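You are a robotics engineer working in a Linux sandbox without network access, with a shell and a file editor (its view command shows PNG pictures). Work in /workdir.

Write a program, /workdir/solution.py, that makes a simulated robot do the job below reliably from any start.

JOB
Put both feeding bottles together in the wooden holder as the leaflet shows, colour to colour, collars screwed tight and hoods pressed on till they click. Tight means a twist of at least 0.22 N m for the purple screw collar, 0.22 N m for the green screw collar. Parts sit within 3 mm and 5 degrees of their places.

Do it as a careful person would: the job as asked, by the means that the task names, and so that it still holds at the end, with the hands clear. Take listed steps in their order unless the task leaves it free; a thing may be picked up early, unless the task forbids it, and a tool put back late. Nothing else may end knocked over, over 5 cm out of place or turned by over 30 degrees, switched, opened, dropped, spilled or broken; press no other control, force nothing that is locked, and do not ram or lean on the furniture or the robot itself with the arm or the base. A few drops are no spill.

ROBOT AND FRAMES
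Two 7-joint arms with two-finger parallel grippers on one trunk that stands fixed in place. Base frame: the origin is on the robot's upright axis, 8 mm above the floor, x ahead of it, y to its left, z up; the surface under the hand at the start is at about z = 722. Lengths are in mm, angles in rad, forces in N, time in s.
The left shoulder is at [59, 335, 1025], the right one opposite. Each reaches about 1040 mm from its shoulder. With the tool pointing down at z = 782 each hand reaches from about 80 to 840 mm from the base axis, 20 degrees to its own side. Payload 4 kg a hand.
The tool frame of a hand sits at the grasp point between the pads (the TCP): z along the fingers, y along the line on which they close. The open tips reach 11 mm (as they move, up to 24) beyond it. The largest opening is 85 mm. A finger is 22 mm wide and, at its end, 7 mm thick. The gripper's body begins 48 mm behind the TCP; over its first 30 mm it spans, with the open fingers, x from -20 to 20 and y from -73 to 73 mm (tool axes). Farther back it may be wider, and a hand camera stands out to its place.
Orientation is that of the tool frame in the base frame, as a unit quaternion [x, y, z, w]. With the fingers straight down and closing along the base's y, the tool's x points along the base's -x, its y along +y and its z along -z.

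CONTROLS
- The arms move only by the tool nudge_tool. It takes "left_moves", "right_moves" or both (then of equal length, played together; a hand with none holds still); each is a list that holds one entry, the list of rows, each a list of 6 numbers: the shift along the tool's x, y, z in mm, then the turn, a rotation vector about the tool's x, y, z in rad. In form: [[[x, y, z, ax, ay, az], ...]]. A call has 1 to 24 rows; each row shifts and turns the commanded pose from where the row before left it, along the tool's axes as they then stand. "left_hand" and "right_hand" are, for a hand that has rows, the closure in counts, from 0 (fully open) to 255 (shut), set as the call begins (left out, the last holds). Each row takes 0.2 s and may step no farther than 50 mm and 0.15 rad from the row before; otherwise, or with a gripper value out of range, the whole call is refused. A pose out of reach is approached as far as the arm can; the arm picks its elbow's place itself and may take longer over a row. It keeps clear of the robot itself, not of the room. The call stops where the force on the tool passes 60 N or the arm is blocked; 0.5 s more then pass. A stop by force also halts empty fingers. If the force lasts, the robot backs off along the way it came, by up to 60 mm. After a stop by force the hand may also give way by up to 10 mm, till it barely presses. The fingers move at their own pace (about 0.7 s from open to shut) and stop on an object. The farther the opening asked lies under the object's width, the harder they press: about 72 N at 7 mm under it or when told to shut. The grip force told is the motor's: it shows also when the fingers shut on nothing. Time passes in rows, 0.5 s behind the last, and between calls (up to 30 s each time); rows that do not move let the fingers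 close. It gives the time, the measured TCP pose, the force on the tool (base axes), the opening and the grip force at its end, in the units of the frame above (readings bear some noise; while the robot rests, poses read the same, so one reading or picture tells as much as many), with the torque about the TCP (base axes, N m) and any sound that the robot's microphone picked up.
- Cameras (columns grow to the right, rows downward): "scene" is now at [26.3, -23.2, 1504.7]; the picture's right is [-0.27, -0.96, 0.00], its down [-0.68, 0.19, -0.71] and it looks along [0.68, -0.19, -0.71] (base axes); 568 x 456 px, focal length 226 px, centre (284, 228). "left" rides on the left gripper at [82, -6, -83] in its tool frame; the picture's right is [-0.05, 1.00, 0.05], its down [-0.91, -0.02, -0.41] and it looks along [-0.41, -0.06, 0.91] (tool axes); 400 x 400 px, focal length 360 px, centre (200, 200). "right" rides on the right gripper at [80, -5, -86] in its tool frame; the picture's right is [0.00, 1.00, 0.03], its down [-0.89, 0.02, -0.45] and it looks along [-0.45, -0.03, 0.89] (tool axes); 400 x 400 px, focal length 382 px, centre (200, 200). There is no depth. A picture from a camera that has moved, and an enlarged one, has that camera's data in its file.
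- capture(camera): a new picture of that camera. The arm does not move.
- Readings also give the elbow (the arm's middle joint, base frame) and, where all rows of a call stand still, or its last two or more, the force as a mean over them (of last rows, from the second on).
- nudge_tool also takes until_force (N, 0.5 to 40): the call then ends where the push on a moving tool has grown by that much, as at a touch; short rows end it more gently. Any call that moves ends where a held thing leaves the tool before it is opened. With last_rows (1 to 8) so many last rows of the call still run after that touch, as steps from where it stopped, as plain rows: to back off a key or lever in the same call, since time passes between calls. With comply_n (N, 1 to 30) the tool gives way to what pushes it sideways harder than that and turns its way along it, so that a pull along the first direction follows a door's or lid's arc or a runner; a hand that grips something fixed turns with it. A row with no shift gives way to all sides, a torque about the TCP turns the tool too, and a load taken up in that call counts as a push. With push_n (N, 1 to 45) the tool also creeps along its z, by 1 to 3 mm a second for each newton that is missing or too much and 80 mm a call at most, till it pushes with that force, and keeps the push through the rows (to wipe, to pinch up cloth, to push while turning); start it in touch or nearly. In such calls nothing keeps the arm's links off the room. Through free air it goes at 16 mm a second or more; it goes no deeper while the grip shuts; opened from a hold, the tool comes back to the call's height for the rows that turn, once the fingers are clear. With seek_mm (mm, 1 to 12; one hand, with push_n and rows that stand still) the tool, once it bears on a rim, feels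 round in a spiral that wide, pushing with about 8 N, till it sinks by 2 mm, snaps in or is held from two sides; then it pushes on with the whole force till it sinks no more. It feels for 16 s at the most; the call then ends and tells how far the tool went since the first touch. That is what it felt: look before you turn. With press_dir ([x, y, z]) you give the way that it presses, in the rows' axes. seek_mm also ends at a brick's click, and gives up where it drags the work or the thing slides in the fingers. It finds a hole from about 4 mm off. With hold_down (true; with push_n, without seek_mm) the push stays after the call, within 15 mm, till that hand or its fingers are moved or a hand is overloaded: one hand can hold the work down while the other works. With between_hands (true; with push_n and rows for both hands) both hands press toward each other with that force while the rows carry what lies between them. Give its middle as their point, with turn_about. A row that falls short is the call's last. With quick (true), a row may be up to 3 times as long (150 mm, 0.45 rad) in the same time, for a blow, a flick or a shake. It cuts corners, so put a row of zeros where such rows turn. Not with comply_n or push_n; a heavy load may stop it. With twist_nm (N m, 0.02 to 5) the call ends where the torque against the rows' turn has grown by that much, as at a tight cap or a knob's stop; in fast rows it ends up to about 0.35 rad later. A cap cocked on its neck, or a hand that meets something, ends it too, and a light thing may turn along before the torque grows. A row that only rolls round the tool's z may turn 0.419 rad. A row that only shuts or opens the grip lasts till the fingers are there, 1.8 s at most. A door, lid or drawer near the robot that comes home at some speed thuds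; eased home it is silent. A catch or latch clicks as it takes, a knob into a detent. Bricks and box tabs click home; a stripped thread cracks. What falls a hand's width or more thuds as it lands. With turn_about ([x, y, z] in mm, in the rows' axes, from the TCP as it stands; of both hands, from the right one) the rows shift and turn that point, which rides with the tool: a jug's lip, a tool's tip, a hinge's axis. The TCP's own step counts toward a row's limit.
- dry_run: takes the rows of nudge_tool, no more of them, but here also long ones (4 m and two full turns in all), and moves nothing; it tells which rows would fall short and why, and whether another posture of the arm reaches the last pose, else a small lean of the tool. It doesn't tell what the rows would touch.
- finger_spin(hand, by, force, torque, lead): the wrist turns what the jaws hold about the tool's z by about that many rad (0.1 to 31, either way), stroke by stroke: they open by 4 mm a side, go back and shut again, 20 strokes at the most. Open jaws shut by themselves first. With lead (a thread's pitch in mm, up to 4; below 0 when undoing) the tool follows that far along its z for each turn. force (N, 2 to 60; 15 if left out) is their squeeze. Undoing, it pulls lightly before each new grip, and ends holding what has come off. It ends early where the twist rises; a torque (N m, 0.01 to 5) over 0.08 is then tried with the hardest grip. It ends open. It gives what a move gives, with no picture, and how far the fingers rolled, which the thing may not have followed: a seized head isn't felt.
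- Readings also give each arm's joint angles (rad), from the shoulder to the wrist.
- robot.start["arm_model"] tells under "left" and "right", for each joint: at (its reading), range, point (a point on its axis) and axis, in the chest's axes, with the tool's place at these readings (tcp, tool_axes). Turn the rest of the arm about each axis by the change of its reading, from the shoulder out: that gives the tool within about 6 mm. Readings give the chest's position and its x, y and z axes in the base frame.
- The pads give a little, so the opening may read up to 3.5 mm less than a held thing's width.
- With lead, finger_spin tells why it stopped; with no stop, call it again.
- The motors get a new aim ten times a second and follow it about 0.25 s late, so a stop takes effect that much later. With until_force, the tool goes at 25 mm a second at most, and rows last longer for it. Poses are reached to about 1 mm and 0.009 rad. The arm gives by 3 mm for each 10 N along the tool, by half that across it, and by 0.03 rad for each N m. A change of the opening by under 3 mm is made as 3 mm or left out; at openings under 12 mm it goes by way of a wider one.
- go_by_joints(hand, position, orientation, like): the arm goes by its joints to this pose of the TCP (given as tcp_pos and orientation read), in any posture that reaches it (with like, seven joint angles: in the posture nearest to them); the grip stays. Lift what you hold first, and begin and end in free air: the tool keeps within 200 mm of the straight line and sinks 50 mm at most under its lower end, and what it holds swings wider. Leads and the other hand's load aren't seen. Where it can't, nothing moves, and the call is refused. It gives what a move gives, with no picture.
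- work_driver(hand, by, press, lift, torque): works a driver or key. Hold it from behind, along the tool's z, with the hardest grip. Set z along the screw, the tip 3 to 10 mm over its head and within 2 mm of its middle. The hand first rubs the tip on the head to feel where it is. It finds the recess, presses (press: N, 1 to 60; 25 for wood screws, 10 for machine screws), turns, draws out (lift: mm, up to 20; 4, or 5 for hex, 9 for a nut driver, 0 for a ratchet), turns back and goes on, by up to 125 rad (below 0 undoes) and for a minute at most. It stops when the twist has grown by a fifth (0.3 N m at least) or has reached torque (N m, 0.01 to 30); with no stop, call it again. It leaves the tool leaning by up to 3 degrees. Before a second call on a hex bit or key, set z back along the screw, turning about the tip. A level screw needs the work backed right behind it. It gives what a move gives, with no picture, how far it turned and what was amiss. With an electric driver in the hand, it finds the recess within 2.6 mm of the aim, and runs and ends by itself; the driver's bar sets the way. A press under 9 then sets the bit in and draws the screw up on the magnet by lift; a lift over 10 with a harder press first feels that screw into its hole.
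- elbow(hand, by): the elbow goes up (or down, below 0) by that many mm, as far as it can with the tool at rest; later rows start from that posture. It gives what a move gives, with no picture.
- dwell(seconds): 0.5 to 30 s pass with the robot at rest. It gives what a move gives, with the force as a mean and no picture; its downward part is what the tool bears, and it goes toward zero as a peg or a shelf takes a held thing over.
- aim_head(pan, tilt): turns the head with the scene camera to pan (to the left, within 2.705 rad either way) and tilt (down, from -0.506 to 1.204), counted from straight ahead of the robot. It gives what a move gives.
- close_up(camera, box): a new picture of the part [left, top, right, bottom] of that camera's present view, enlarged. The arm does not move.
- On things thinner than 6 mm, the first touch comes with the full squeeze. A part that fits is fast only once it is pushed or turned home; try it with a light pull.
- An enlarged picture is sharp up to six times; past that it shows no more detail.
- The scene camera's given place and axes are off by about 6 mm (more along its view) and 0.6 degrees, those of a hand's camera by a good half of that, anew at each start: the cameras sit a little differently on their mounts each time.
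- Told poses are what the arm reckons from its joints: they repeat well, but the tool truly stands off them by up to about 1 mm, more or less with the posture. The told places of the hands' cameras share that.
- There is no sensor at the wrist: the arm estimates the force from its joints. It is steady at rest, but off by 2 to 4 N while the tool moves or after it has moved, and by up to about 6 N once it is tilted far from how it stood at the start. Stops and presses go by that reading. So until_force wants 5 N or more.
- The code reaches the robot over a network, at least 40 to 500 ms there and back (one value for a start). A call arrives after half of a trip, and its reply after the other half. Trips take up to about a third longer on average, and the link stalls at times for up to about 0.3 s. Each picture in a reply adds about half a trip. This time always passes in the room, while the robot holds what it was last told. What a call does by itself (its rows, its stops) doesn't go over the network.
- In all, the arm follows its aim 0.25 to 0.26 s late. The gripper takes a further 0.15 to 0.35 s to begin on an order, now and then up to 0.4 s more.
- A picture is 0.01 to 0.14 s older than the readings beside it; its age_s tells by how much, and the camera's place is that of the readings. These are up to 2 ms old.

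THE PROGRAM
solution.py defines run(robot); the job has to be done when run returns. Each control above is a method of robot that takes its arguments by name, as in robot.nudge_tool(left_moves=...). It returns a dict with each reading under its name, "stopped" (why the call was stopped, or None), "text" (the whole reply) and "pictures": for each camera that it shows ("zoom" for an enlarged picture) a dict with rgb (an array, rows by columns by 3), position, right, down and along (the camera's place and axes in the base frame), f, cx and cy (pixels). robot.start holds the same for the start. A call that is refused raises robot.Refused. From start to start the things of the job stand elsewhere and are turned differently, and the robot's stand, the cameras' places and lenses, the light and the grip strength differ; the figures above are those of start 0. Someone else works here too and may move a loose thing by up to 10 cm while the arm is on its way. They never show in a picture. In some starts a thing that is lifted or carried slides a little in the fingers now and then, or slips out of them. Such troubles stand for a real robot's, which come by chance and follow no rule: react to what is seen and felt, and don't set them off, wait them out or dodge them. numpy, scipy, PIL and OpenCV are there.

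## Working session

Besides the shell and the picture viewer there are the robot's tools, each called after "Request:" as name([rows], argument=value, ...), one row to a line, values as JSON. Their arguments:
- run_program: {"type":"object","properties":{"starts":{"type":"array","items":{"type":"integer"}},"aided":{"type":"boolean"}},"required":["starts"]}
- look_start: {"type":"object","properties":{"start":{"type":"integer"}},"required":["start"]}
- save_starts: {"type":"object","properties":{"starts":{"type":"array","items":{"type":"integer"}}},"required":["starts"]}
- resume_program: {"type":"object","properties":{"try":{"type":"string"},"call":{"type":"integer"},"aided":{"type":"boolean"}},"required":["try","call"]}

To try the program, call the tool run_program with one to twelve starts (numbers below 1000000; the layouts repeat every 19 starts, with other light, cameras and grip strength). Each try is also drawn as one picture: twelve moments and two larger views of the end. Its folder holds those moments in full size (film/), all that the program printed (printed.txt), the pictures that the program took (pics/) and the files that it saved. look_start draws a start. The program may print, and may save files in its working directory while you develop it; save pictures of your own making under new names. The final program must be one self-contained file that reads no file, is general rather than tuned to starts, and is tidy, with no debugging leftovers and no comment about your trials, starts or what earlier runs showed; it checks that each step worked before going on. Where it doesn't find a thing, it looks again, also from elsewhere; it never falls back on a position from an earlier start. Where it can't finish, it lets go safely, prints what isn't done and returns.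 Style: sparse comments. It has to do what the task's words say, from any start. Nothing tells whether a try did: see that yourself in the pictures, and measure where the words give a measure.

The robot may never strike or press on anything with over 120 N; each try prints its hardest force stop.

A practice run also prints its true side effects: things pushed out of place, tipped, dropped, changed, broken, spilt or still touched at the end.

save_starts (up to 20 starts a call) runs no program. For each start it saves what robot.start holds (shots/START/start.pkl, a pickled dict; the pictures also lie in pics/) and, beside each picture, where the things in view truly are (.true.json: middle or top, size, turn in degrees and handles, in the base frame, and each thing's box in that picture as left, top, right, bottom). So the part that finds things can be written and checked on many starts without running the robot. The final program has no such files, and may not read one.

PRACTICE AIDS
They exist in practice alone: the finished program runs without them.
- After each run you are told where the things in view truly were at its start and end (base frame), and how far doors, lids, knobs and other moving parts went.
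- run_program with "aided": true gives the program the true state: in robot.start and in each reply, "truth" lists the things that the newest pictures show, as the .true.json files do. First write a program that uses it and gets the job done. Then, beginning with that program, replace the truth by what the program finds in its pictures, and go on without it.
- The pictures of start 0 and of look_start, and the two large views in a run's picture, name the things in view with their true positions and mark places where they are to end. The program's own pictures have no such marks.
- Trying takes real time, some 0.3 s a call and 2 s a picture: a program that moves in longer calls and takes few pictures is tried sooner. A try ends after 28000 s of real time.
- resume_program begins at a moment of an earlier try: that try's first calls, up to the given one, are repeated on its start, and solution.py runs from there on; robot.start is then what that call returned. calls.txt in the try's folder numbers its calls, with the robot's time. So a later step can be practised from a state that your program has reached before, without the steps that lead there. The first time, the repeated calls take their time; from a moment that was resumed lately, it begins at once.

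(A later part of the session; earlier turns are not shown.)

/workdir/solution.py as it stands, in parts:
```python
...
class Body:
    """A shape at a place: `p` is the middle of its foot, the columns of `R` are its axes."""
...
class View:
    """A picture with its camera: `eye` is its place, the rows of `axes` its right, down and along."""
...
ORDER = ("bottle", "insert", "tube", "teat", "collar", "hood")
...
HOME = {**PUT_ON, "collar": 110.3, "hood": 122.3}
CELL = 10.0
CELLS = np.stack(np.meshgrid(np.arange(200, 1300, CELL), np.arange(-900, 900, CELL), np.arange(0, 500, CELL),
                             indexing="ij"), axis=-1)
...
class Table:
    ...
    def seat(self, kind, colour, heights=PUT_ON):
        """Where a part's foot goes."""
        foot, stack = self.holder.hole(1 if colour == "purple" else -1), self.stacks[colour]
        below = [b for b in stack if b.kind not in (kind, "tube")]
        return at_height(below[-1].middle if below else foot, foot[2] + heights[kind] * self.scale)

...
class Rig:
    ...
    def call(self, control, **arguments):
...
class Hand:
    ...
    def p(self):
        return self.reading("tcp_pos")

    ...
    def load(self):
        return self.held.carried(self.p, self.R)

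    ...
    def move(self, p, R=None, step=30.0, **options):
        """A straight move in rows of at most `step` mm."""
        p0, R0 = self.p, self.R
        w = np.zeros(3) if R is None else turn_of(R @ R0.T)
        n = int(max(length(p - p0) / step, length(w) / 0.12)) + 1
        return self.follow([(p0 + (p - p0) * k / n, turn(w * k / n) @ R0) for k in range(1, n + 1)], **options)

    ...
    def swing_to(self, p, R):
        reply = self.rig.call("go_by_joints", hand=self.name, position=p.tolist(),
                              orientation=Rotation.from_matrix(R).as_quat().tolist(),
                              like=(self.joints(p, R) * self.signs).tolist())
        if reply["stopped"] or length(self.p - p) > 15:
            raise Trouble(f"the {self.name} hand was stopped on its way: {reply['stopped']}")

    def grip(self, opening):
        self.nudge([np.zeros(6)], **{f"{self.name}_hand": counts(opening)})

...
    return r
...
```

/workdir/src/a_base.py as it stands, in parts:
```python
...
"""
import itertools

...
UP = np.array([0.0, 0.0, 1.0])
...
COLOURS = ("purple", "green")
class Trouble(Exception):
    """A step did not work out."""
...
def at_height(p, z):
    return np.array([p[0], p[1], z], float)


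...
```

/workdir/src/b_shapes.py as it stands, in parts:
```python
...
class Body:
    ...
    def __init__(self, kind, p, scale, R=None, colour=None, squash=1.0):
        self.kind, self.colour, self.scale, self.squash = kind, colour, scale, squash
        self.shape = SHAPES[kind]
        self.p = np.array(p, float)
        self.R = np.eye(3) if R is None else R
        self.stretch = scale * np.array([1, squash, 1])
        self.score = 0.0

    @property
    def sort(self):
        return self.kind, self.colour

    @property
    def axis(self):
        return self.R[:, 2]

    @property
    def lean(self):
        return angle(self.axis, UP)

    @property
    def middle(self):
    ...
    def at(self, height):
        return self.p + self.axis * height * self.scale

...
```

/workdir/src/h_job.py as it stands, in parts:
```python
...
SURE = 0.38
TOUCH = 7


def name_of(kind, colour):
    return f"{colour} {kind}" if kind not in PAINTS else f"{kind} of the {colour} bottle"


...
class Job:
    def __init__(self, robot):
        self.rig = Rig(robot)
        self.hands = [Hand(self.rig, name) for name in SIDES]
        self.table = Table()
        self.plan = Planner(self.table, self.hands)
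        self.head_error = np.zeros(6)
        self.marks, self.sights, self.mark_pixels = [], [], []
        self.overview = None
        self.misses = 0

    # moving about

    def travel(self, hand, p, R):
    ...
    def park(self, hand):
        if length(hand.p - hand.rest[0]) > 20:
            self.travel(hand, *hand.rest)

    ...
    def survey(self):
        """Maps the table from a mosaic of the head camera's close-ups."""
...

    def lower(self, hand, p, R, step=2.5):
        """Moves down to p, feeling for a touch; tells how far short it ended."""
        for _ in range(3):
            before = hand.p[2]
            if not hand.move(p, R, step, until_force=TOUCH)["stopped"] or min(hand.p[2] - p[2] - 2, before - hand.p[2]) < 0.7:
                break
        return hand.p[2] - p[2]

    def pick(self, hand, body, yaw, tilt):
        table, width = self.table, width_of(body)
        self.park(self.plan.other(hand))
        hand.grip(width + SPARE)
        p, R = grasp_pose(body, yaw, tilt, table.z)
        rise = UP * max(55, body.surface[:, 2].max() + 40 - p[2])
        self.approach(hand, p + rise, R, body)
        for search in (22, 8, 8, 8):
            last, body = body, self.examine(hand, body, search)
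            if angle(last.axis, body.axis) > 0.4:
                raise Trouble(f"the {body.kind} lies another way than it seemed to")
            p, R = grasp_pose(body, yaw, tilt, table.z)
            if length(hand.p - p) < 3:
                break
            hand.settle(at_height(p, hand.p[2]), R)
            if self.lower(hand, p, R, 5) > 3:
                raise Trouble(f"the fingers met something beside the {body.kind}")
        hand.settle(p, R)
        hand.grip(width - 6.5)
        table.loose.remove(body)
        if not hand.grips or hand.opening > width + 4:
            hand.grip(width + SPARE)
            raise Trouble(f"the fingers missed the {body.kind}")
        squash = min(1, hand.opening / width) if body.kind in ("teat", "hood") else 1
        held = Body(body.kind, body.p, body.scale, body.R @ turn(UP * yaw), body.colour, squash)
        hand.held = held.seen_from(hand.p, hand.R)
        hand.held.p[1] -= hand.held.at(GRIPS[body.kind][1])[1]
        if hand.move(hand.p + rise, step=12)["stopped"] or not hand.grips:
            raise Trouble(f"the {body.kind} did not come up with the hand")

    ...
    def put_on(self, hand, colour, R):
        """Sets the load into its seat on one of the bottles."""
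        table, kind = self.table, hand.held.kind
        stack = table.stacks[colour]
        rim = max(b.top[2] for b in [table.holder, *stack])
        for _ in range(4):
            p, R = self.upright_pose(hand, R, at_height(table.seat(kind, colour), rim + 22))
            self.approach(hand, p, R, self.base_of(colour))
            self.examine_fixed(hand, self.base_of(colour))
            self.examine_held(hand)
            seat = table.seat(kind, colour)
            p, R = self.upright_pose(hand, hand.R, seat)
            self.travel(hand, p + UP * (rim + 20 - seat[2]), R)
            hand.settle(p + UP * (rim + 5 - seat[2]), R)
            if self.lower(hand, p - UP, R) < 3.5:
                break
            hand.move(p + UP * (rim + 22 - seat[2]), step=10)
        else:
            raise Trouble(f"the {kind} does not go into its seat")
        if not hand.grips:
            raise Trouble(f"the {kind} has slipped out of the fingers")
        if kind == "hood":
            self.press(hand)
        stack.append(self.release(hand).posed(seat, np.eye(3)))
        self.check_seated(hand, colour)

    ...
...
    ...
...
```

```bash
            cost, hand, tilt, yaw, goal_yaw, goal = self.plan.stopover(body)
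            if not np.isfinite(cost):
                break
            self.pick(hand, body, yaw, tilt)
            self.set_down(hand, goal, goal.R @ tool_axes(goal_yaw, tilt))
            self.staged = table.loose[-1]
        raise Trouble("it is out of reach")

    staged = None

    def screw(self, colour):
        """One hand steadies the bottle while the other runs the collar down and tightens it."""
        table, stack = self.table, self.table.stacks[colour]
        bottle, collar = stack[0], stack[-1]
        _, (helper, helper_yaw, helper_tilt), (yaw, tilt, stroke) = self.plan.screwing(stack)
        hand = self.plan.other(helper)
        self.park(hand)
        helper.grip(width_of(bottle) + SPARE)
        p, R = grasp_pose(bottle, helper_yaw, helper_tilt, table.z, STEADY_AT)
        self.approach(helper, p + UP * 130 * table.scale, R, collar)
        self.examine_fixed(helper, collar)
        bottle.p = at_height(collar.p, bottle.p[2])
        p, R = grasp_pose(bottle, helper_yaw, helper_tilt, table.z, STEADY_AT)
        above = at_height(p, helper.p[2])
        helper.settle(above, R)
        if self.lower(helper, p, R, 5) > 3:
            raise Trouble("the fingers met something beside the bottle")
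        helper.settle(p, R)
        helper.grip(width_of(bottle) - 8)
        if not helper.grips:
            raise Trouble("the fingers missed the bottle")
        hand.grip(width_of(collar) + 12)
        p, R = grasp_pose(collar, yaw - stroke / 2, tilt, table.z)
        self.approach(hand, p + UP * 65, R, collar)
        self.examine_fixed(hand, collar)
        p, R = grasp_pose(collar, yaw - stroke / 2, tilt, table.z)
        hand.settle(at_height(p, hand.p[2]), R)
        if self.lower(hand, p, R, 5) > 3:
            raise Trouble("the fingers met something beside the collar")
        tight = self.turn_home(hand, collar, table.seat("collar", colour, HOME)[2], yaw, tilt, stroke)
        self.orbit(hand, collar, yaw - stroke / 2, tilt)
        hand.move(hand.p + UP * 65, step=15)
        self.check_seated(hand, colour)
        self.park(hand)
        helper.grip(width_of(bottle) + SPARE)
        helper.move(above, step=15)
        if not tight or collar.p[2] > table.seat("collar", colour, HOME)[2] + 2:
            raise Trouble("the collar has not come tight")

    def orbit(self, hand, collar, yaw, tilt):
        """Swings the open fingers round the collar to a yaw."""
        now = heading(np.cross(UP, hand.R[:, 1]))
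        by = wrap(yaw - now)
        poses = [grasp_pose(collar, a, tilt, self.table.z) for a in np.linspace(now, now + by, int(abs(by) / 0.14) + 2)]
        if hand.follow(poses)["stopped"]:
            raise Trouble("the hand met something beside the collar")
        hand.move(*poses[-1])

    def turn_home(self, hand, collar, home, yaw, tilt, stroke):
        """Turns the collar stroke by stroke till it holds a twist well over the one asked."""
        def twist(by, step, torque):
            p, R = hand.p, hand.R
            turns = [(turn(-UP * a), a) for a in np.linspace(0, by, int(by / step) + 2)[1:]]
            reply = hand.follow([(collar.p + T @ (p - collar.p) - UP * lead * a, T @ R) for T, a in turns],
                                twist_nm=torque)
            done = -turn_of(hand.R @ R.T)[2]
            collar.p[2] = max(home, collar.p[2] - lead * done)
            return bool(reply["stopped"])

        lead, snug = 0.52 * collar.scale, False
        for _ in range(int(22 / stroke) + 4):
            self.orbit(hand, collar, yaw, tilt)
            hand.grip(0)
            if abs(hand.opening - width_of(collar)) > 6:
                raise Trouble("the fingers missed the collar")
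            tight = snug and twist(0.5, 0.03, 0.55)
            snug = tight or (not snug and twist(stroke, 0.14, 0.3))
            hand.grip(width_of(collar) + 12)
            if tight:
                return True
        return False

    def snap(self, colour):
        """Presses a hood that has not clicked yet with the finger tips."""
        table, stack = self.table, self.table.stacks[colour]
        hood, home = stack[-1], table.seat("hood", colour, HOME)[2]
        if hood.p[2] < home + 3:
            return
        raise Trouble("the hood has not clicked")

    # keeping on

    def recover(self):
        """Frees the hands, puts down what they still hold and looks at the table anew."""
        for hand in sorted(self.hands, key=lambda h: h.R[2, 2]):
            if not hand.grips:
                hand.held = None
            if not hand.held:
                hand.grip(hand.opening + 15)
            self.rise(hand)
            if hand.held:
                self.put_aside(hand)
            self.park(hand)
        self.survey()

    def put_aside(self, hand):
        table, load = self.table, hand.load
        spot = table.free_spots()[0]
        R = turn(UP * wrap(heading(spot - hand.shoulder) - heading(hand.p - hand.shoulder))) @ hand.R
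        self.set_down(hand, Body(load.kind, spot, load.scale, colour=load.colour), R)

    def insist(self, what, step, *arguments):
        for attempt in range(6):
            try:
                if attempt:
                    self.recover()
                return step(*arguments)
            except Trouble as trouble:
                print(f"{what}: {trouble}")
        raise Trouble(f"{what}: given up")

    def run(self):
        for hand in self.hands:
            hand.swing_to(*hand.rest)
        self.rig.call("aim_head", pan=0.0, tilt=0.9)
        self.survey()
        for hand in self.hands:
            self.insist(f"{hand.name} camera", self.calibrate, hand)
        far_first = sorted(COLOURS, key=lambda colour: -self.table.seat("bottle", colour)[0])
        for kind, colour in itertools.product(ORDER, far_first):
            self.insist(name_of(kind, colour), self.add, kind, colour)
            if kind in ("collar", "hood"):
                self.insist(name_of(kind, colour), self.screw if kind == "collar" else self.snap, colour)
        for hand in self.hands:
            self.park(hand)


def run(robot):
    try:
        Job(robot).run()
    except Trouble as trouble:
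        print(f"Not done: {trouble}")
E
cat > dev/zdebug.py <<'E'


# ======== development only
import pickle, time, traceback
from PIL import Image
np.set_printoptions(precision=2, suppress=True, linewidth=200)
LOG=open('log.txt','w',buffering=1); G={'n':0,'truth':[],'fits':[],'job':None}
def log(*a): print(G['n'],*a,file=LOG)
def flush_fit():
    F=G['fits']
    if F:
        n,v,g,b,sc,T=max(F,key=lambda f:f[3].score); G['fits']=[]
        im=v.rgb.copy()
        for u in outline(v,b,sc)[1]: im[int(u[1]+.5),int(u[0]+.5)]=(255,0,0)
        cv2.putText(im,'%.2f'%b.score,(2,26),0,.45,(255,255,0)); Image.fromarray(im).save('f%04d_%s.png'%(n,b.kind))
        pickle.dump(((v.eye,v.axes,v.f,v.centre),[(x.kind,x.p,x.scale,x.R,x.colour,x.squash) if isinstance(x,Body) else (x.p,x.R,x.half*2) for x in [F[0][2],b,*sc]]),open('f%04d.pkl'%n,'wb'))
        c=[o for o in T if b.kind in o['name'].split()[-1]]
        e=min(((b.middle-o['centre'],o['tilt']) for o in c),key=lambda t:length(t[0]),default='')
        print(n,'   fit',b.kind,'%.2f'%b.score,'(first %.2f of %d)'%(F[0][3].score,len(F)),'p',b.p,'moved',b.p-F[0][2].p,'lean %.3f'%b.lean,'ERR',e,file=LOG)
_call=Rig.call
def call(self,control,**k):
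    flush_fit(); G['n']+=1
    r=_call(self,control,**k)
    if r.get('truth'): G['truth']=r['truth']
    if r.get('stopped') or r.get('heard') or 'out of reach' in r['text']:
        h=k.get('hand') or ('left' if 'left_moves' in k else 'right')
        log('   >',control,h,(r.get('stopped') or '')[:70],r.get('heard',''),'SHORT'*('out of reach' in r['text']),r.get(h+'_tcp_pos'),r.get(h+'_contact_force'))
    return r
Rig.call=call
_fit=fit
def fit(view,guess,free,screens=(),*a,**k):
    b=_fit(view,guess,free,screens,*a,**k)
    if view.size[0]==400: G['fits'].append((G['n'],view,guess.posed(guess.p),b,[s.posed(s.p) if isinstance(s,Body) else s for s in screens],G['truth']))
    return b
def short(a):
    if isinstance(a,Hand): return a.name
    if isinstance(a,Body): return '%s/%s%s^%.2f'%(a.kind,a.colour or '',a.p.round(1),a.lean)
    if isinstance(a,np.ndarray): return str(a.round(1)) if a.ndim==1 else 'R'
    if isinstance(a,(tuple,list)): return '('+' '.join(map(short,a))+')'
    if isinstance(a,float): return '%.2f'%a
    return str(a)
def trace(cls,name,after=None,before=True):
    f=getattr(cls,name)
    def g(self,*a,**k):
        flush_fit()
        if before: log('t=%.0f'%G['job'].rig.readings['clock'],name,*map(short,a))
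        try: r=f(self,*a,**k)
        except Trouble as t:
            flush_fit()
            if not hasattr(t,'seen'): t.seen=1; log('TROUBLE in',name,t)
            raise
        flush_fit()
        if after: log('  ',name,'->',after(self,r,*a))
        return r
    setattr(cls,name,g)
def state(job):
    B=lambda x:x and (x.kind,x.p,x.scale,x.R,x.colour,x.squash); t=job.table
    pickle.dump(dict(err=[h.camera_error for h in job.hands],lens=[(h.lens.eye,h.lens.axes,h.lens.f,h.lens.centre) for h in job.hands],head=job.head_error,z=t.z,scale=t.scale,rim=t.rim,holder=B(t.holder),stand=B(t.stand),
        loose=[B(b) for b in t.loose],stacks={c:[B(b) for b in s] for c,s in t.stacks.items()},clutter=np.packbits(t.clutter<0)),open('state%04d.pkl'%G['n'],'wb'))
for n in('pick','put_on','set_down','recover','sweep','check_seated'): trace(Job,n)
for n in('add','screw','snap'): trace(Job,n,lambda s,r,*a:state(s))
trace(Job,'calibrate',lambda s,r,*a:(state(s),[h.camera_error*[1,1,1,57,57,57] for h in s.hands],s.head_error*[1,1,1,57,57,57],s.table.z,s.table.scale))
trace(Job,'read_overview',lambda s,r:' '.join(short(b)+':%.2f'%b.score for b in [s.table.holder,s.table.stand,*s.table.loose] if b),False)
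trace(Job,'lower',lambda s,r,h,p,*a:'short %.1f off %s F %s'%(r,(h.p-p)[:2],h.reading('contact_force')),False)
trace(Job,'press',lambda s,r,h:(r,h.p,h.reading('contact_force')))
trace(Job,'turn_home',lambda s,r,*a:r)
trace(Hand,'grip',lambda s,r,w:'%s asked %.1f got %.1f F %.0f'%(s.name,w,s.opening,s.reading('grip_force')),False)
for n in('carry','screwing'): trace(Planner,n,lambda s,r,*a:short(r),False)
_init=Job.__init__
def init(self,robot): G['job']=self; _init(self,robot)
Job.__init__=init
_run=run
def run(robot):
    t0=time.time(); c0=time.process_time()
    try: _run(robot)
    finally: flush_fit(); print('real %.0f cpu %.0f'%(time.time()-t0,time.process_time()-c0))
E
cat > dev/build.sh <<'E'
#!/bin/bash
# no arg: dev/sol.py only; d: debug solution; c: clean solution
cd /workdir; cat src/[a-z]_*.py > dev/sol.py
[ "$1" = d ] && cat dev/sol.py dev/zdebug.py > solution.py
[ "$1" = c ] && cp dev/sol.py solution.py
python3 -m py_compile dev/sol.py
E
dev/build.sh d; cd dev; cat > t10.py <<'E'
from vt import *
import time,types
def setup(n):
    D=data(n); T=D['scene']['truth']; s=T[0]['size'][0]/190; v=mosaic(D)
    v=v.cropped(v.project(np.array([720,-60,730.])),np.array([720,330]))
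    job=Job(types.SimpleNamespace(start=D['start'])); t=job.table; t.scale=s; t.z=T[0]['foot_top_z'][0]; t.take_in(v); return job
if __name__=='__main__':
  for n in range(19,27):
    job=setup(n); t=job.table; out=[]; t0=time.time()
    for kind,colour in itertools.product(ORDER,sorted(COLOURS,key=lambda c:-t.seat('bottle',c)[0])):
        seat,stack=t.seat(kind,colour),t.stacks[colour]; side=np.sign(seat[1]-t.holder.p[1])
        body=max([b for b in t.loose if b.sort==sort_of(kind,colour)],key=lambda b:side*b.p[1])
        rise=max(b.top[2] for b in [t.holder,*stack])-seat[2]+45
        (c,h,tilt,y,gy),ap=job.plan.carry(body,body.posed(seat,np.eye(3)),stack,rise)
        if c<ap+.6 or kind=='tube': out.append('%s:%s %.2f c%.1f'%(kind[:2],h.name[0],tilt,c))
        else: o=job.plan.stopover(body); out.append('%s:VIA %s %.2f c%.1f'%(kind[:2],o[1].name[0],o[2],o[0]))
        t.loose.remove(body); stack.append(body.posed(seat,np.eye(3)))
        if kind=='collar':
            try: c,(h,hy,ht),(y,tl,st)=job.plan.screwing(stack); out.append('[c%.1f help %s %.0f %.2f; %.0f %.2f %.0f]'%(c,h.name[0],np.degrees(wrap(hy)),ht,np.degrees(wrap(y)),tl,np.degrees(st)))
            except Trouble: out.append('[NONE]')
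    print(n,'%.0fs'%(time.time()-t0),' | '.join(out))
E
python3 t10.py
```

```text
Traceback (most recent call last):
  File "/workdir/dev/t10.py", line 13, in <module>
    rise=max(b.top[2] for b in [t.holder,*stack])-seat[2]+45
         ~~~^^^^^^^^^^^^^^^^^^^^^^^^^^^^^^^^^^^^^
  File "/workdir/dev/t10.py", line 13, in <genexpr>
    rise=max(b.top[2] for b in [t.holder,*stack])-seat[2]+45
             ^^^^^
AttributeError: 'Body' object has no attribute 'top'
```

```bash
cd /workdir && python3 - <<'E'
s=open('src/b_shapes.py').read()
s=s.replace('''    @property
    def span(self):''','''    @property
    def top(self):
        return self.at(self.shape.height)

    @property
    def span(self):''')
open('src/b_shapes.py','w').write(s)
E
dev/build.sh d; cd dev; python3 t10.py
```

```text
19 4s bo:r 0.00 c0.1 | bo:r 0.30 c0.4 | in:r 0.00 c0.0 | in:r 0.00 c0.0 | tu:r 0.45 c0.7 | tu:r 0.30 c0.6 | te:r 0.00 c0.0 | te:r 0.00 c0.1 | co:r 0.15 c0.2 | [c1.2 help l -45 1.40; 0 0.00 90] | co:r 0.00 c0.0 | [c1.5 help l -15 1.40; 30 0.00 90] | ho:r 0.00 c0.0 | ho:r 0.00 c0.0
20 4s bo:VIA l 0.00 c0.0 | bo:r 0.45 c0.8 | in:r 0.00 c0.0 | in:r 0.00 c0.0 | tu:r 1.20 c1.3 | tu:l 0.45 c0.5 | te:r 0.00 c0.5 | te:r 0.30 c0.3 | co:r 0.00 c0.1 | [c2.9 help l 0 1.50; 60 0.00 105] | co:r 0.00 c0.0 | [c1.1 help l -45 1.40; 15 0.00 105] | ho:VIA l 0.00 c0.0 | ho:r 0.00 c0.0
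21 4s bo:r 0.00 c0.0 | bo:r 0.15 c0.2 | in:r 0.00 c0.0 | in:VIA l 0.15 c0.2 | tu:r 1.20 c1.4 | tu:l 1.40 c1.4 | te:r 0.00 c0.0 | te:r 0.00 c0.0 | co:r 0.00 c0.0 | [NONE] | co:r 0.00 c0.0 | [c1.1 help l -45 1.40; 15 0.00 105] | ho:r 0.45 c0.5 | ho:r 0.30 c0.4
22 4s bo:r 0.00 c0.0 | bo:r 0.00 c0.0 | in:l 0.30 c0.4 | in:l 0.15 c0.2 | tu:l 0.45 c0.6 | tu:l 0.15 c0.3 | te:r 0.00 c0.0 | te:r 0.30 c0.6 | co:r 0.00 c0.1 | [c1.3 help l 0 1.50; 60 0.00 105] | co:r 0.15 c0.2 | [c1.0 help l -45 1.50; 75 0.00 105] | ho:r 0.00 c0.0 | ho:r 0.00 c0.0
23 4s bo:l 0.30 c0.6 | bo:r 0.00 c0.0 | in:l 0.30 c0.5 | in:r 0.00 c0.0 | tu:r 0.45 c0.7 | tu:l 0.15 c0.3 | te:l 0.30 c0.4 | te:l 0.15 c0.2 | co:r 0.30 c0.6 | [c3.7 help l -90 1.25; 75 0.45 45] | co:r 0.00 c0.1 | [c1.2 help l -30 1.40; 15 0.00 90] | ho:l 0.30 c0.5 | ho:r 0.00 c0.1
24 4s bo:l 0.30 c0.4 | bo:r 0.00 c0.1 | in:r 0.00 c0.1 | in:r 0.00 c0.0 | tu:l 0.15 c0.4 | tu:l 0.45 c0.5 | te:r 0.00 c0.0 | te:r 0.00 c0.2 | co:l 0.15 c0.2 | [c1.1 help l -45 1.40; 15 0.00 105] | co:r 0.00 c0.0 | [c1.3 help l 0 1.40; 60 0.00 105] | ho:l 0.15 c0.2 | ho:r 0.00 c0.0
25 4s bo:l 0.15 c0.2 | bo:r 0.00 c0.0 | in:r 0.00 c0.1 | in:r 0.00 c0.0 | tu:l 0.30 c0.5 | tu:l 0.15 c0.2 | te:r 0.15 c0.2 | te:r 0.00 c0.0 | co:r 0.15 c0.2 | [c1.7 help l -75 1.40; 150 0.00 90] | co:r 0.00 c0.0 | [c1.0 help l -45 1.50; 75 0.00 105] | ho:l 0.15 c0.4 | ho:l 0.00 c0.0
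26 3s bo:r 0.30 c0.4 | bo:l 0.45 c0.7 | in:r 0.30 c0.7 | in:r 0.15 c0.2 | tu:l 0.30 c0.6 | tu:r 0.45 c0.5 | te:l 0.30 c0.4 | te:r 0.15 c0.4 | co:r 0.30 c0.4 | [c3.9 help l -90 1.25; 90 0.45 60] | co:r 0.15 c0.2 | [c1.4 help l -15 1.50; 75 0.00 105] | ho:r 0.30 c0.4 | ho:r 0.15 c0.4
```

Request:
run_program(starts=[0], aided=true)

```text
start 0: the program ran to its end; ended at 504 s after 356 calls; force stops 0; side effects: fb teat0 is still touched; picture: runs/021_start0/film.png
truly, at the start (base frame, mm): bottle holder middle [661.0, -291.0, 740.0], turned -108.0 degrees; purple feeding bottle middle [708.0, -120.0, 781.0], turned -160.0 degrees; vent insert middle [692.0, -547.0, 732.0], turned -44.0 degrees; vent tube middle [711.0, 200.0, 776.0], turned -41.0 degrees; latex teat middle [582.0, -2.0, 745.0], turned -78.0 degrees; green feeding bottle middle [604.0, 222.0, 781.0], turned -10.0 degrees; vent insert middle [531.0, -200.0, 732.0], turned 100.0 degrees; vent tube middle [703.0, 153.0, 776.0], turned 67.0 degrees; latex teat middle [690.0, -6.0, 745.0], turned -16.0 degrees; purple screw collar middle [535.0, 230.0, 732.0], turned -81.0 degrees; purple bottle hood middle [526.0, -506.0, 748.0], turned 28.0 degrees; green screw collar middle [581.0, 115.0, 732.0], turned 89.0 degrees; green bottle hood middle [493.0, 96.0, 748.0], turned -167.0 degrees; tube stand middle [707.0, 177.0, 740.0], turned -99.0 degrees
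truly, at the end (base frame, mm): bottle holder middle [661.0, -291.0, 740.0], turned -108.0 degrees; purple feeding bottle middle [675.0, -241.0, 793.0], turned -174.0 degrees; vent insert middle [646.0, -337.0, 851.0], turned -28.0 degrees; vent tube middle [642.0, -84.0, 735.0], turned -158.0 degrees; latex teat middle [676.0, -245.0, 951.0], turned -87.0 degrees; green feeding bottle middle [646.0, -338.0, 791.0], turned -54.0 degrees; vent insert middle [648.0, -102.0, 739.0], turned 23.0 degrees; vent tube middle [645.0, -336.0, 823.0], turned 7.0 degrees; latex teat middle [690.0, -6.0, 745.0], turned -16.0 degrees; purple screw collar middle [535.0, 230.0, 732.0], turned -81.0 degrees; purple bottle hood middle [526.0, -506.0, 748.0], turned 28.0 degrees; green screw collar middle [581.0, 115.0, 732.0], turned 89.0 degrees; green bottle hood middle [493.0, 96.0, 748.0], turned -167.0 degrees; leaflet middle [957.0, -227.0, 855.0], turned -77.0 degrees
teat of the purple bottle: the insert is not where it was
teat of the purple bottle: the teat is not where it was seen
teat of the purple bottle: the insert is not where it was
teat of the purple bottle: the insert is not where it was
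teat of the purple bottle: the insert is not where it was
teat of the purple bottle: the insert is not where it was
Not done: teat of the purple bottle: given up
real 446 cpu 35
```

```bash
cd /workdir/runs/021_start0 && grep -v "grip ->.*F 0$" log.txt | sed 's/array//g; s/  */ /g' | cut -c1-210 | head -135
```

```text
10 read_overview -> holder/[ 667.7 -294.2 728. ]^0.00:0.00 stand/[716.3 181.5 728.2]^0.00:0.81 teat/[590. 1.1 728. ]^0.00:0.65 teat/[700.2 -3.1 728. ]^0.00:0.72 hood/purple[ 530.6 -506.2 728. ]^0.00:0.58 collar
10 t=17 calibrate left
12 fit collar 0.76 (first 0.35 of 10) p [573.8 110.83 709.91] moved [-22.62 -6.82 -46.33] lean 0.001 ERR (([ -7.2 , -4.17, -12.59]), 0)
14 fit collar 0.68 (first 0.36 of 10) p [576.07 119.6 728.19] moved [ 2.2 15.03 -24.43] lean 0.000 ERR (([-4.93, 4.6 , 5.17]), 0)
16 fit collar 0.75 (first 0.30 of 10) p [576.12 110.94 728.19] moved [ 4.18 -10.58 -26. ] lean 0.000 ERR (([-4.88, -4.06, 5.16]), 0)
18 fit collar 0.75 (first 0.41 of 10) p [579.04 109.35 730.15] moved [ -7.12 1.91 -31.44] lean 0.000 ERR (([-1.96, -5.65, 7.12]), 0)
20 fit collar 0.72 (first 0.35 of 10) p [586.38 116.23 727.05] moved [ 8.6 -0.55 -25.58] lean 0.000 ERR (([5.37, 1.23, 4.06]), 0)
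20 read_overview -> holder/[ 661. -296.1 722.2]^0.00:0.00 stand/[708.7 177.8 721.8]^0.00:0.89 teat/[581.4 -2.9 722.2]^0.00:0.68 teat/[690.8 -7.2 722.2]^0.00:0.71 hood/purple[ 524.2 -513.3 722.2]^0.00:0.76 colla
20 calibrate -> (None, [([-4.87, -0.55, 0.8 , 0.1 , -0.24, -0.02]), ([0., 0., 0., 0., 0., 0.])], ([ 1.23, 3.22, 0.09, -0.44, 0.17, -0.06]), np.float64(722.191611185657), np.float64(0.961503462523685))
20 t=50 calibrate right
23 fit insert 0.80 (first 0.25 of 10) p [ 532.05 -197.93 727.32] moved [ -4.49 3.24 -23.28] lean 0.001 ERR (([1.06, 2.07, 4.94]), 0)
25 fit insert 0.76 (first 0.26 of 10) p [ 532.24 -198.79 723.37] moved [ 1.94 6.55 -23.6 ] lean 0.001 ERR (([1.24, 1.2 , 1.14]), 0)
27 fit insert 0.85 (first 0.33 of 10) p [ 531.08 -198.38 721.41] moved [ 3.6 0.69 -26.98] lean 0.001 ERR (([ 0.09, 1.62, -0.77]), 0)
29 fit insert 0.73 (first 0.29 of 10) p [ 530.19 -198.14 720.5 ] moved [-14.01 -3.88 -34.25] lean 0.001 ERR (([-0.81, 1.86, -1.7 ]), 0)
31 fit insert 0.75 (first 0.29 of 10) p [ 531.01 -199.21 723.41] moved [ 5.14 -6.32 -23.52] lean 0.001 ERR (([0.01, 0.79, 1.17]), 0)
31 read_overview -> holder/[ 660.7 -290.4 722.4]^0.00:0.00 stand/[706.6 177.7 722.1]^0.00:0.96 teat/[581.8 -1. 722.4]^0.00:0.69 teat/[690. -4.9 722.4]^0.00:0.72 hood/purple[ 526.3 -505.6 722.3]^0.00:0.70 collar
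31 calibrate -> (None, [([-5.07, -0.61, -0.38, 0.05, -0.23, -0.02]), ([ 0.12, -0.64, 4.34, 0.12, 0.13, 0.07])], ([ 0.66, 3.34, 10.82, -0.43, 0.08, -0.14]), np.float64(722.3618718073286), np.float64(0.9645537679
31 t=89 add bottle purple
31 carry -> ((0.12 right 0 0.52 0.26) 0.10)
31 t=89 pick right bottle/purple[ 709.2 -119.4 722.3]^0.00 0.52 0
34 fit bottle 0.66 (first 0.66 of 1) p [ 708.2 -118.86 722.45] moved [-0.96 0.58 0.1 ] lean 0.002 ERR (([0.29, 1.2 , 0.29]), 0)
38 lower -> short -1.4 off [-0.14 -0.03] F [0.2 0.9 0.2]
39 fit bottle 0.69 (first 0.69 of 1) p [ 708.18 -119.07 722.41] moved [-0.02 -0.21 -0.04] lean 0.002 ERR (([0.29, 1.01, 0.25]), 0)
42 grip -> right asked 43.7 got 49.1 F 42
43 t=111 put_on right purple R
45 fit holder 0.68 (first 0.68 of 1) p [ 661.51 -290.45 721.79] moved [ 0.8 -0.04 -0.57] lean 0.001 ERR (([ 0.5 , 0.54, -0.85]), 0)
46 fit bottle 0.63 (first 0.63 of 1) p [ 646.34 -243.58 848.99] moved [ 0.05 0.44 -0.52] lean 0.002 ERR (([ 0.39, 0.5 , -0.17]), 0)
51 > nudge_tool right stopped in row 8 (right hand): the force on the tool changed by as muc [677.3, -244.5, 835.6] [0.3, -0.1, -0.8]
52 lower -> short 0.6 off [-0.07 0.22] F [ 0.4 -0.6 2.2]
54 t=125 check_seated right purple
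55 fit bottle 0.59 (first 0.59 of 4) p [ 677.15 -244.13 732.72] moved [ 0.07 -0.34 0.71] lean 0.009 ERR (([0.63, 1.12, 0.56]), 0)
55 add -> None
55 t=125 add bottle green
55 carry -> ((0.34 right 0.30 0.79 0.00) 0.04)
55 t=125 pick right bottle/green[605.4 223.6 722.3]^0.00 0.79 0.30
60 fit bottle 0.65 (first 0.65 of 1) p [604.15 223.55 722.82] moved [-1.27 -0.05 0.47] lean 0.001 ERR (([0.15, 1.51, 0.66]), 0)
64 lower -> short 0.3 off [ 0.69 -0.35] F [-0.7 0.6 -0.5]
65 fit bottle 0.62 (first 0.62 of 1) p [604.12 223.41 722.32] moved [-0.03 -0.14 -0.5 ] lean 0.002 ERR (([0.19, 1.46, 0.16]), 0)
69 grip -> right asked 43.7 got 49.7 F 42
70 t=144 put_on right green R
74 fit holder 0.79 (first 0.79 of 1) p [ 661.88 -289.83 722.07] moved [ 0.37 0.61 -0.29] lean 0.000 ERR (([ 0.88, 1.17, -0.57]), 0)
75 fit bottle 0.60 (first 0.60 of 1) p [ 603.7 -294.08 850.08] moved [-0.19 0.34 1.04] lean 0.003 ERR (([0.83, 0.77, 0.92]), 0)
80 lower -> short 1.9 off [ 0.48 -0.41] F [-1.4 0.3 4.2]
82 t=161 check_seated right green
84 fit bottle 0.61 (first 0.59 of 4) p [ 645.87 -336.35 729.91] moved [-0.45 0.15 -2.09] lean 0.011 ERR (([ 0.46, 1.38, -2.25]), 0)
84 add -> None
84 t=162 add insert purple
84 carry -> ((0.02 right 0 0.26 0.26) 0.02)
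84 t=162 pick right insert/[ 531.3 -199.4 722.4]^0.00 0.26 0
89 fit insert 0.73 (first 0.73 of 2) p [ 531.47 -198.8 722.4 ] moved [0.21 0.56 0.05] lean 0.001 ERR (([0.48, 1.21, 0.05]), 0)
93 lower -> short 0.0 off [-0.19 0.39] F [0.8 0.4 0.3]
94 fit insert 0.85 (first 0.85 of 1) p [ 531.54 -198.9 722.15] moved [ 0.07 -0.1 -0.25] lean 0.001 ERR (([ 0.55, 1.11, -0.21]), 0)
98 grip -> right asked 15.1 got 21.3 F 42
99 t=180 put_on right purple R
102 fit bottle 0.61 (first 0.61 of 1) p [ 677.3 -244.14 732.32] moved [-0.69 -0.87 0.31] lean 0.003 ERR (([0.41, 0.97, 0.15]), 0)
103 fit insert 0.80 (first 0.80 of 1) p [ 647.66 -243. 871.33] moved [-0.36 0.41 0.08] lean 0.001 ERR (([ 0.67, 1.01, -0.03]), 0)
108 lower -> short 0.4 off [-0.32 -0.15] F [ 0.6 -0.3 0.2]
110 t=192 check_seated right purple
111 fit insert 0.73 (first 0.73 of 4) p [ 677.17 -244.77 841.6 ] moved [-0.13 -0.63 -0.37] lean 0.001 ERR (([0.18, 1.23, 0.24]), 0)
111 add -> None
111 t=192 add insert green
111 carry -> ((0.01 right 0 6.02 0.00) 0.01)
111 t=192 pick right insert/[ 692.2 -546. 722.4]^0.00 6.02 0
115 fit insert 0.68 (first 0.68 of 2) p [ 693.26 -546.08 722.37] moved [ 1.09 -0.06 0.02] lean 0.000 ERR (([1.27, 0.92, 0.02]), 0)
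118 lower -> short -0.6 off [-0.98 -0.11] F [-0.5 1. 0.2]
119 fit insert 0.82 (first 0.82 of 1) p [ 692.94 -546.05 722.3 ] moved [-0.32 0.03 -0.08] lean 0.001 ERR (([ 0.95, 0.94, -0.06]), 0)
123 grip -> right asked 15.1 got 21.6 F 44
124 t=208 put_on right green R
127 fit bottle 0.61 (first 0.61 of 1) p [ 646.33 -336.96 732.02] moved [-0.13 -0.34 0.02] lean 0.002 ERR (([ 0.45, 1.08, -0.14]), 0)
128 fit insert 0.84 (first 0.84 of 1) p [ 624.84 -315.01 871.21] moved [-1.16 0.07 -0.7 ] lean 0.002 ERR (([ 0.84, 0.97, -0.15]), 0)
133 lower -> short 0.0 off [-0.09 -0.03] F [0.6 0.8 1.2]
135 t=220 check_seated right green
136 fit insert 0.73 (first 0.73 of 4) p [ 646.83 -336.75 841.63] moved [ 0.51 0.21 -0.33] lean 0.002 ERR (([-0.15, 1.25, 0.28]), 0)
136 add -> None
136 t=220 add tube purple
136 carry -> ((1.00 right 0.45 0.79 0.00) 0.13)
136 t=220 pick right tube/[711.4 201.5 728.2]^0.00 0.79 0.45
141 fit tube 0.74 (first 0.74 of 1) p [710.07 201.54 727.48] moved [-1.32 0.01 -0.67] lean 0.000 ERR (([-0.92, 1.53, -0.29]), 0)
145 lower -> short -0.9 off [-0.32 0.73] F [-0.8 1. -1.2]
146 fit tube 0.88 (first 0.88 of 1) p [710.23 201.7 727.45] moved [ 0.16 0.17 -0.03] lean 0.002 ERR (([-0.73, 1.6 , -0.32]), 0)
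150 grip -> right asked 8.0 got 14.3 F 43
151 t=241 put_on right purple R
154 fit insert 0.85 (first 0.85 of 1) p [ 676.57 -244.75 841.61] moved [-0.61 0.02 -0.36] lean 0.000 ERR (([-0.43, 1.25, 0.25]), 0)
155 fit tube 0.84 (first 0.84 of 1) p [ 656.41 -225.32 882.9 ] moved [-0.23 -1.32 -0.68] lean 0.017 ERR (([ 0.21, 0.48, -0.88]), 1)
161 lower -> short -0.5 off [-1.64 0.85] F [-0.5 1.1 1.2]
163 t=261 check_seated right purple
165 fit tube 0.86 (first 0.86 of 4) p [ 677.78 -246.37 772.98] moved [ 1.21 -1.62 -1.47] lean 0.028 ERR (([ 0.98, -0.29, -1.81]), 0)
165 add -> None
165 t=262 add tube green
165 carry -> ((0.73 right 0.45 0.52 5.76) 0.03)
165 t=262 pick right tube/[703.7 154. 728.2]^0.00 0.52 0.45
168 fit tube 0.78 (first 0.78 of 1) p [702.3 153.31 727.58] moved [-1.43 -0.68 -0.57] lean 0.000 ERR (([ 0.28, 1.32, -0.19]), 0)
172 lower -> short -1.0 off [0.78 0.49] F [-1.1 1.9 0.9]
173 fit tube 0.89 (first 0.89 of 1) p [702.21 153.33 727.44] moved [-0.08 0.02 -0.15] lean 0.002 ERR (([ 0.23, 1.22, -0.34]), 0)
176 grip -> right asked 8.0 got 14.3 F 42
177 t=280 put_on right green R
181 fit insert 0.89 (first 0.89 of 1) p [ 647.18 -336.59 841.68] moved [ 0.33 0.16 -0.29] lean 0.000 ERR (([0.18, 1.41, 0.32]), 0)
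182 fit tube 0.86 (first 0.86 of 1) p [ 624.9 -313.89 883.43] moved [-0.22 0.6 0.64] lean 0.004 ERR (([ 0.88, 0.91, -0.34]), 0)
186 lower -> short 0.5 off [-1.23 1.04] F [0.1 1.2 3.3]
188 t=301 check_seated right green
190 fit tube 0.81 (first 0.81 of 4) p [ 647.97 -335.13 773.09] moved [ 0.79 1.47 -1.36] lean 0.020 ERR (([ 2. , 0.75, -1.69]), 0)
190 add -> None
190 t=302 add teat purple
190 carry -> ((0.02 right 0 0.52 0.26) 0.02)
190 t=302 pick right teat/[581.8 -1. 722.4]^0.00 0.52 0
194 fit teat 0.73 (first 0.73 of 1) p [581.62 -0.71 722.02] moved [-0.22 0.24 -0.34] lean 0.001 ERR (([-0.36, 1.3 , -0.79]), 0)
196 lower -> short -0.6 off [-0.94 -0.4 ] F [-0.3 -0.4 -0.7]
197 fit teat 0.75 (first 0.75 of 1) p [581.38 -0.69 721.68] moved [-0.24 0.02 -0.35] lean 0.001 ERR (([-0.6 , 1.32, -1.14]), 0)
201 grip -> right asked 20.1 got 21.6 F 12
202 t=319 put_on right purple R
204 fit insert 0.65 (first 0.65 of 1) p [ 676.37 -244.31 841.81] moved [-0.2 0.44 -0.16] lean 0.000 ERR (([0.37, 0.69, 0.46]), 0)
205 fit teat 0.68 (first 0.68 of 1) p [ 676.49 -245.51 928.27] moved [ 0.19 -0.08 0.59] lean 0.017 ERR (([0.84, 0.63, 0.45]), 0)
210 > nudge_tool right stopped in row 11 (right hand): the force on the tool changed by as mu [676.1, -244.7, 887.9] [0.2, 1.1, 0.1]
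211 > nudge_tool right stopped in row 4 (right hand): the force on the tool changed by as muc [676.0, -244.2, 886.7] [0.2, 1.1, 0.5]
212 > nudge_tool right stopped in row 3 (right hand): the force on the tool changed by as muc [676.4, -244.4, 886.6] [0.4, 0.6, 1.8]
212 lower -> short 6.8 off [0.58 0.19] F [0.4 0.6 1.8]
215 fit insert 0.26 (first 0.26 of 1) p [ 677.04 -252.62 842. ] moved [ 0.67 -8.31 0.04] lean 0.000 ERR (([ 1.04, 21.38, -35.35]), 5)
215 TROUBLE in put_on the insert is not where it was
215 t=334 recover
216 t=335 set_down right teat/[540. 0. 722.4]^0.00 R
218 > go_by_joints right thud [539.2, -0.4, 941.5] [0.4, 0.9, -0.9]
220 fit teat 0.44 (first 0.40 of 16) p [542.38 -1.37 763.98] moved [ 1.05 -0.71 1.01] lean 0.026 ERR (([1.41, 1.2 , 1.16]), 1)
224 > nudge_tool right stopped in row 6 (right hand): the force on the tool changed by as muc [538.0, -1.4, 752.4] [0.7, -0.4, 0.2]
225 lower -> short 4.3 off [0.36 0.05] F [-0.9 -0.4 6.3]
235 read_overview -> holder/[ 661.9 -289.8 722.4]^0.00:0.00 stand/[706.6 177.7 722.1]^0.00:0.96 teat/[538.6 0.1 722.4]^0.00:0.76 teat/[689.9 -5. 722.4]^0.00:0.71 hood/purple[ 526.3 -505.7 722.3]^0.00:0.72 colla
235 t=355 add teat purple
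235 carry -> ((0.02 right 0 0.52 0.26) 0.02)
235 t=355 pick right teat/[538.6 0.1 722.4]^0.00 0.52 0
238 fit teat 0.02 (first 0.02 of 1) p [549.15 -8.47 722.37] moved [10.51 -8.54 0.01] lean 0.000 ERR (([-28.85, -67.47, -0.45]), 0)
238 TROUBLE in pick the teat is not where it was seen
238 t=363 recover
248 read_overview -> holder/[ 661.9 -289.8 722.4]^0.00:0.00 stand/[706.6 177.7 722.1]^0.00:0.96 teat/[578.5 60.3 722.4]^0.00:0.75 teat/[690. -5. 722.4]^0.00:0.71 hood/purple[ 526.4 -505.7 722.3]^0.00:0.71 colla
248 t=369 add teat purple
248 carry -> ((0.09 right 0 1.31 0.26) 0.09)
248 t=369 pick right teat/[578.5 60.3 722.4]^0.00 1.31 0
```

```bash
cd /workdir
python3 - <<'E'
s=open('src/h_job.py').read()
a=s.index('    def lower(self'); b=s.index('    def pick(self')
s=s[:a]+'''    def lower(self, hand, p, R, step=2.5):
        """Moves down to p, feeling for a touch; tells how far short it ended."""
        touches = 0
        for _ in range(12):
            before = hand.p[2]
            goal = p if before - p[2] < 16 * step else at_height(p, before - 12 * step)
            touched = bool(hand.move(goal, R, step, until_force=TOUCH)["stopped"])
            touches += touched
            if hand.p[2] < p[2] + 2.7 or hand.p[2] > before - 0.7 or touches == 3 or (goal is p and not touched):
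                break
        return hand.p[2] - p[2]

'''+s[b:]
s=s.replace("hand.grip(width - 6.5)","hand.grip(width - (4 if body.kind in SOFT else 6.5))").replace('if body.kind in ("teat", "hood") else 1','if body.kind in SOFT else 1')
s=s.replace('TOUCH = 7\n','''TOUCH = 7
# A grip makes these oval, so they are let go this far over their seats.
SOFT = {"teat": 8, "hood": 0}
''')
s=s.replace("if self.lower(hand, p - UP, R) < 3.5:","if self.lower(hand, p + UP * SOFT.get(kind, -1), R) < 3.5:")
a=s.index('    def insist(self'); b=s.index('def run(robot)')
s=s[:a]+'''    def steps_left(self):
        """What is still to do, in the leaflet's order, as (name, method, arguments)."""
        table = self.table
        for hand in self.hands[len(self.marks):]:
            yield f"checking the {hand.name} camera", self.calibrate, [hand]
        if not table.holder:
            yield "finding the holder", self.find_holder, []
            return
        far_first = sorted(COLOURS, key=lambda colour: -table.seat("bottle", colour)[0])
        for (k, kind), colour in itertools.product(enumerate(ORDER), far_first):
            stack = table.stacks[colour]
            if len(stack) <= k:
                yield f"putting on the {name_of(kind, colour)}", self.add, [kind, colour]
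            if kind in ("collar", "hood") and not (len(stack) > k and stack[k] in self.fast):
                yield f"fastening the {name_of(kind, colour)}", self.screw if kind == "collar" else self.snap, [colour]

    def run(self):
        for hand in self.hands:
            hand.swing_to(*hand.rest)
        self.rig.call("aim_head", pan=0.0, tilt=0.9)
        self.survey()
        failures, upset = Counter(), False
        while step := next(self.steps_left(), None):
            name, method, arguments = step
            if failures[name] >= 6:
                raise Trouble(name)
            try:
                if upset:
                    self.recover()
                    upset = False
                else:
                    method(*arguments)
            except Trouble as trouble:
                print(f"{name}: {trouble}")
                failures[name] += 1
                upset = True
        for hand in self.hands:
            self.park(hand)


'''+s[b:]
s=s.replace("        self.misses = 0\n","        self.misses = 0\n        self.staged = None\n        self.fast = []\n").replace("    staged = None\n\n","")
s=s.replace('''            raise Trouble("the collar has not come tight")
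''','''            raise Trouble("the collar has not come tight")
        self.fast.append(collar)
''').replace('''        if hood.p[2] < home + 3:
            return
''','''        if hood.p[2] < home + 3:
            return self.fast.append(hood)
''')
open('src/h_job.py','w').write(s)
E
sed -i 's/^import itertools/&\nfrom collections import Counter/' src/a_base.py
cat > dev/zresume.py <<'E'
S=pickle.load(open(RESUME,'rb'))
def init(self,robot):
    import types
    G['job']=self; G['n']=int(RESUME[-8:-4]); st=dict(pickle.load(open('/workdir/shots/0/start.pkl','rb')))
    _init(self,types.SimpleNamespace(start=st)); self.rig.robot=robot; self.rig.call('dwell',seconds=.5)
    B=lambda x:x and Body(*x); t=self.table
    for h,e,l in zip(self.hands,S['err'],S['lens']): h.camera_error=e; h.lens=View(h.lens.rgb,*l)
    self.head_error=S['head']; t.z=S['z']; t.scale=S['scale']; t.rim=S['rim']; t.holder=B(S['holder']); t.stand=B(S['stand'])
    t.loose=[B(b) for b in S['loose']]; t.stacks={c:[B(b) for b in s] for c,s in S['stacks'].items()}
    f=np.unpackbits(S['clutter'])[:CELLS[...,0].size].reshape(CELLS.shape[:3])>0; t.clutter=ndimage.distance_transform_edt(~f)*CELL-CELL/2
    self.marks=[0,0]; self.fast=[b for c,s in t.stacks.items() for b in s[4:] if b.p[2]<t.seat(b.kind,c,HOME)[2]+2]
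Job.__init__=init
Job.begin=lambda s:None
E
cat > dev/resume.sh <<'E'
#!/bin/bash
cd /workdir; dev/build.sh d; printf "RESUME='/workdir/runs/%s/state%04d.pkl'\n" $1 $2 >> solution.py; cat dev/zresume.py >> solution.py; [ -n "$3" ] && cat $3 >> solution.py; true
E
cat > dev/lg <<'E'
#!/bin/bash
# lg RUN FROM TO [grep]
awk -v a=${2:-0} -v b=${3:-99999} '$1>=a && $1<=b' /workdir/runs/$1*/log.txt | grep -v "grip ->.*F 0$\|-> None" | grep -E "${4:-.}" | sed 's/array//g; s/np.float64//g; s/  */ /g; s/\[ /[/g; s/ (first [^)]*)//; s/stopped in row \([0-9]*\) ([a-z]* hand): the force on the tool changed by[a-z ]*/touch \1 /' | cut -c1-${W:-170}
E
chmod +x dev/resume.sh dev/lg
python3 - <<'E'
s=open('/workdir/src/h_job.py').read()
s=s.replace('''    def run(self):
        for hand in self.hands:
            hand.swing_to(*hand.rest)
        self.rig.call("aim_head", pan=0.0, tilt=0.9)
        self.survey()
''','''    def begin(self):
        for hand in self.hands:
            hand.swing_to(*hand.rest)
        self.rig.call("aim_head", pan=0.0, tilt=0.9)
        self.survey()

    def run(self):
        self.begin()
''')
open('/workdir/src/h_job.py','w').write(s)
E
dev/resume.sh 021_start0 190; sed -n 188,192p runs/021_start0/calls.txt | cut -c1-100
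```

```text
188 301.0 s nudge_tool
189 302.0 s nudge_tool
190 302.1 s close_up
191 303.9 s nudge_tool
192 307.5 s go_by_joints
```

Request:
resume_program(try="021_start0", call=190, aided=true)

```text
start 0: the program ran to its end; ended at 940 s after 400 calls; force stops 0; side effects: none; picture: runs/022_start0/film.png
truly, at the start (base frame, mm): bottle holder middle [661.0, -291.0, 740.0], turned -108.0 degrees; purple feeding bottle middle [708.0, -120.0, 781.0], turned -160.0 degrees; vent insert middle [692.0, -547.0, 732.0], turned -44.0 degrees; vent tube middle [711.0, 200.0, 776.0], turned -41.0 degrees; latex teat middle [582.0, -2.0, 745.0], turned -78.0 degrees; green feeding bottle middle [604.0, 222.0, 781.0], turned -10.0 degrees; vent insert middle [531.0, -200.0, 732.0], turned 100.0 degrees; vent tube middle [703.0, 153.0, 776.0], turned 67.0 degrees; latex teat middle [690.0, -6.0, 745.0], turned -16.0 degrees; purple screw collar middle [535.0, 230.0, 732.0], turned -81.0 degrees; purple bottle hood middle [526.0, -506.0, 748.0], turned 28.0 degrees; green screw collar middle [581.0, 115.0, 732.0], turned 89.0 degrees; green bottle hood middle [493.0, 96.0, 748.0], turned -167.0 degrees; tube stand middle [707.0, 177.0, 740.0], turned -99.0 degrees
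truly, at the end (base frame, mm): bottle holder middle [661.0, -292.0, 740.0], turned -108.0 degrees; purple feeding bottle middle [675.0, -247.0, 791.0], turned 180.0 degrees; vent tube middle [675.0, -247.0, 823.0], turned -92.0 degrees; latex teat middle [675.0, -247.0, 874.0], turned -163.0 degrees; green feeding bottle middle [646.0, -338.0, 791.0], turned -58.0 degrees; vent tube middle [646.0, -339.0, 823.0], turned 3.0 degrees; latex teat middle [646.0, -339.0, 873.0], turned -49.0 degrees; purple screw collar middle [675.0, -247.0, 847.0], turned 123.0 degrees; purple bottle hood middle [675.0, -247.0, 876.0], turned 58.0 degrees; green screw collar middle [646.0, -338.0, 847.0], turned -82.0 degrees; green bottle hood middle [646.0, -338.0, 876.0], turned 148.0 degrees
putting on the teat of the purple bottle: the teat is not where it was seen
putting on the teat of the purple bottle: the teat did not come up with the hand
real 1185 cpu 22
```

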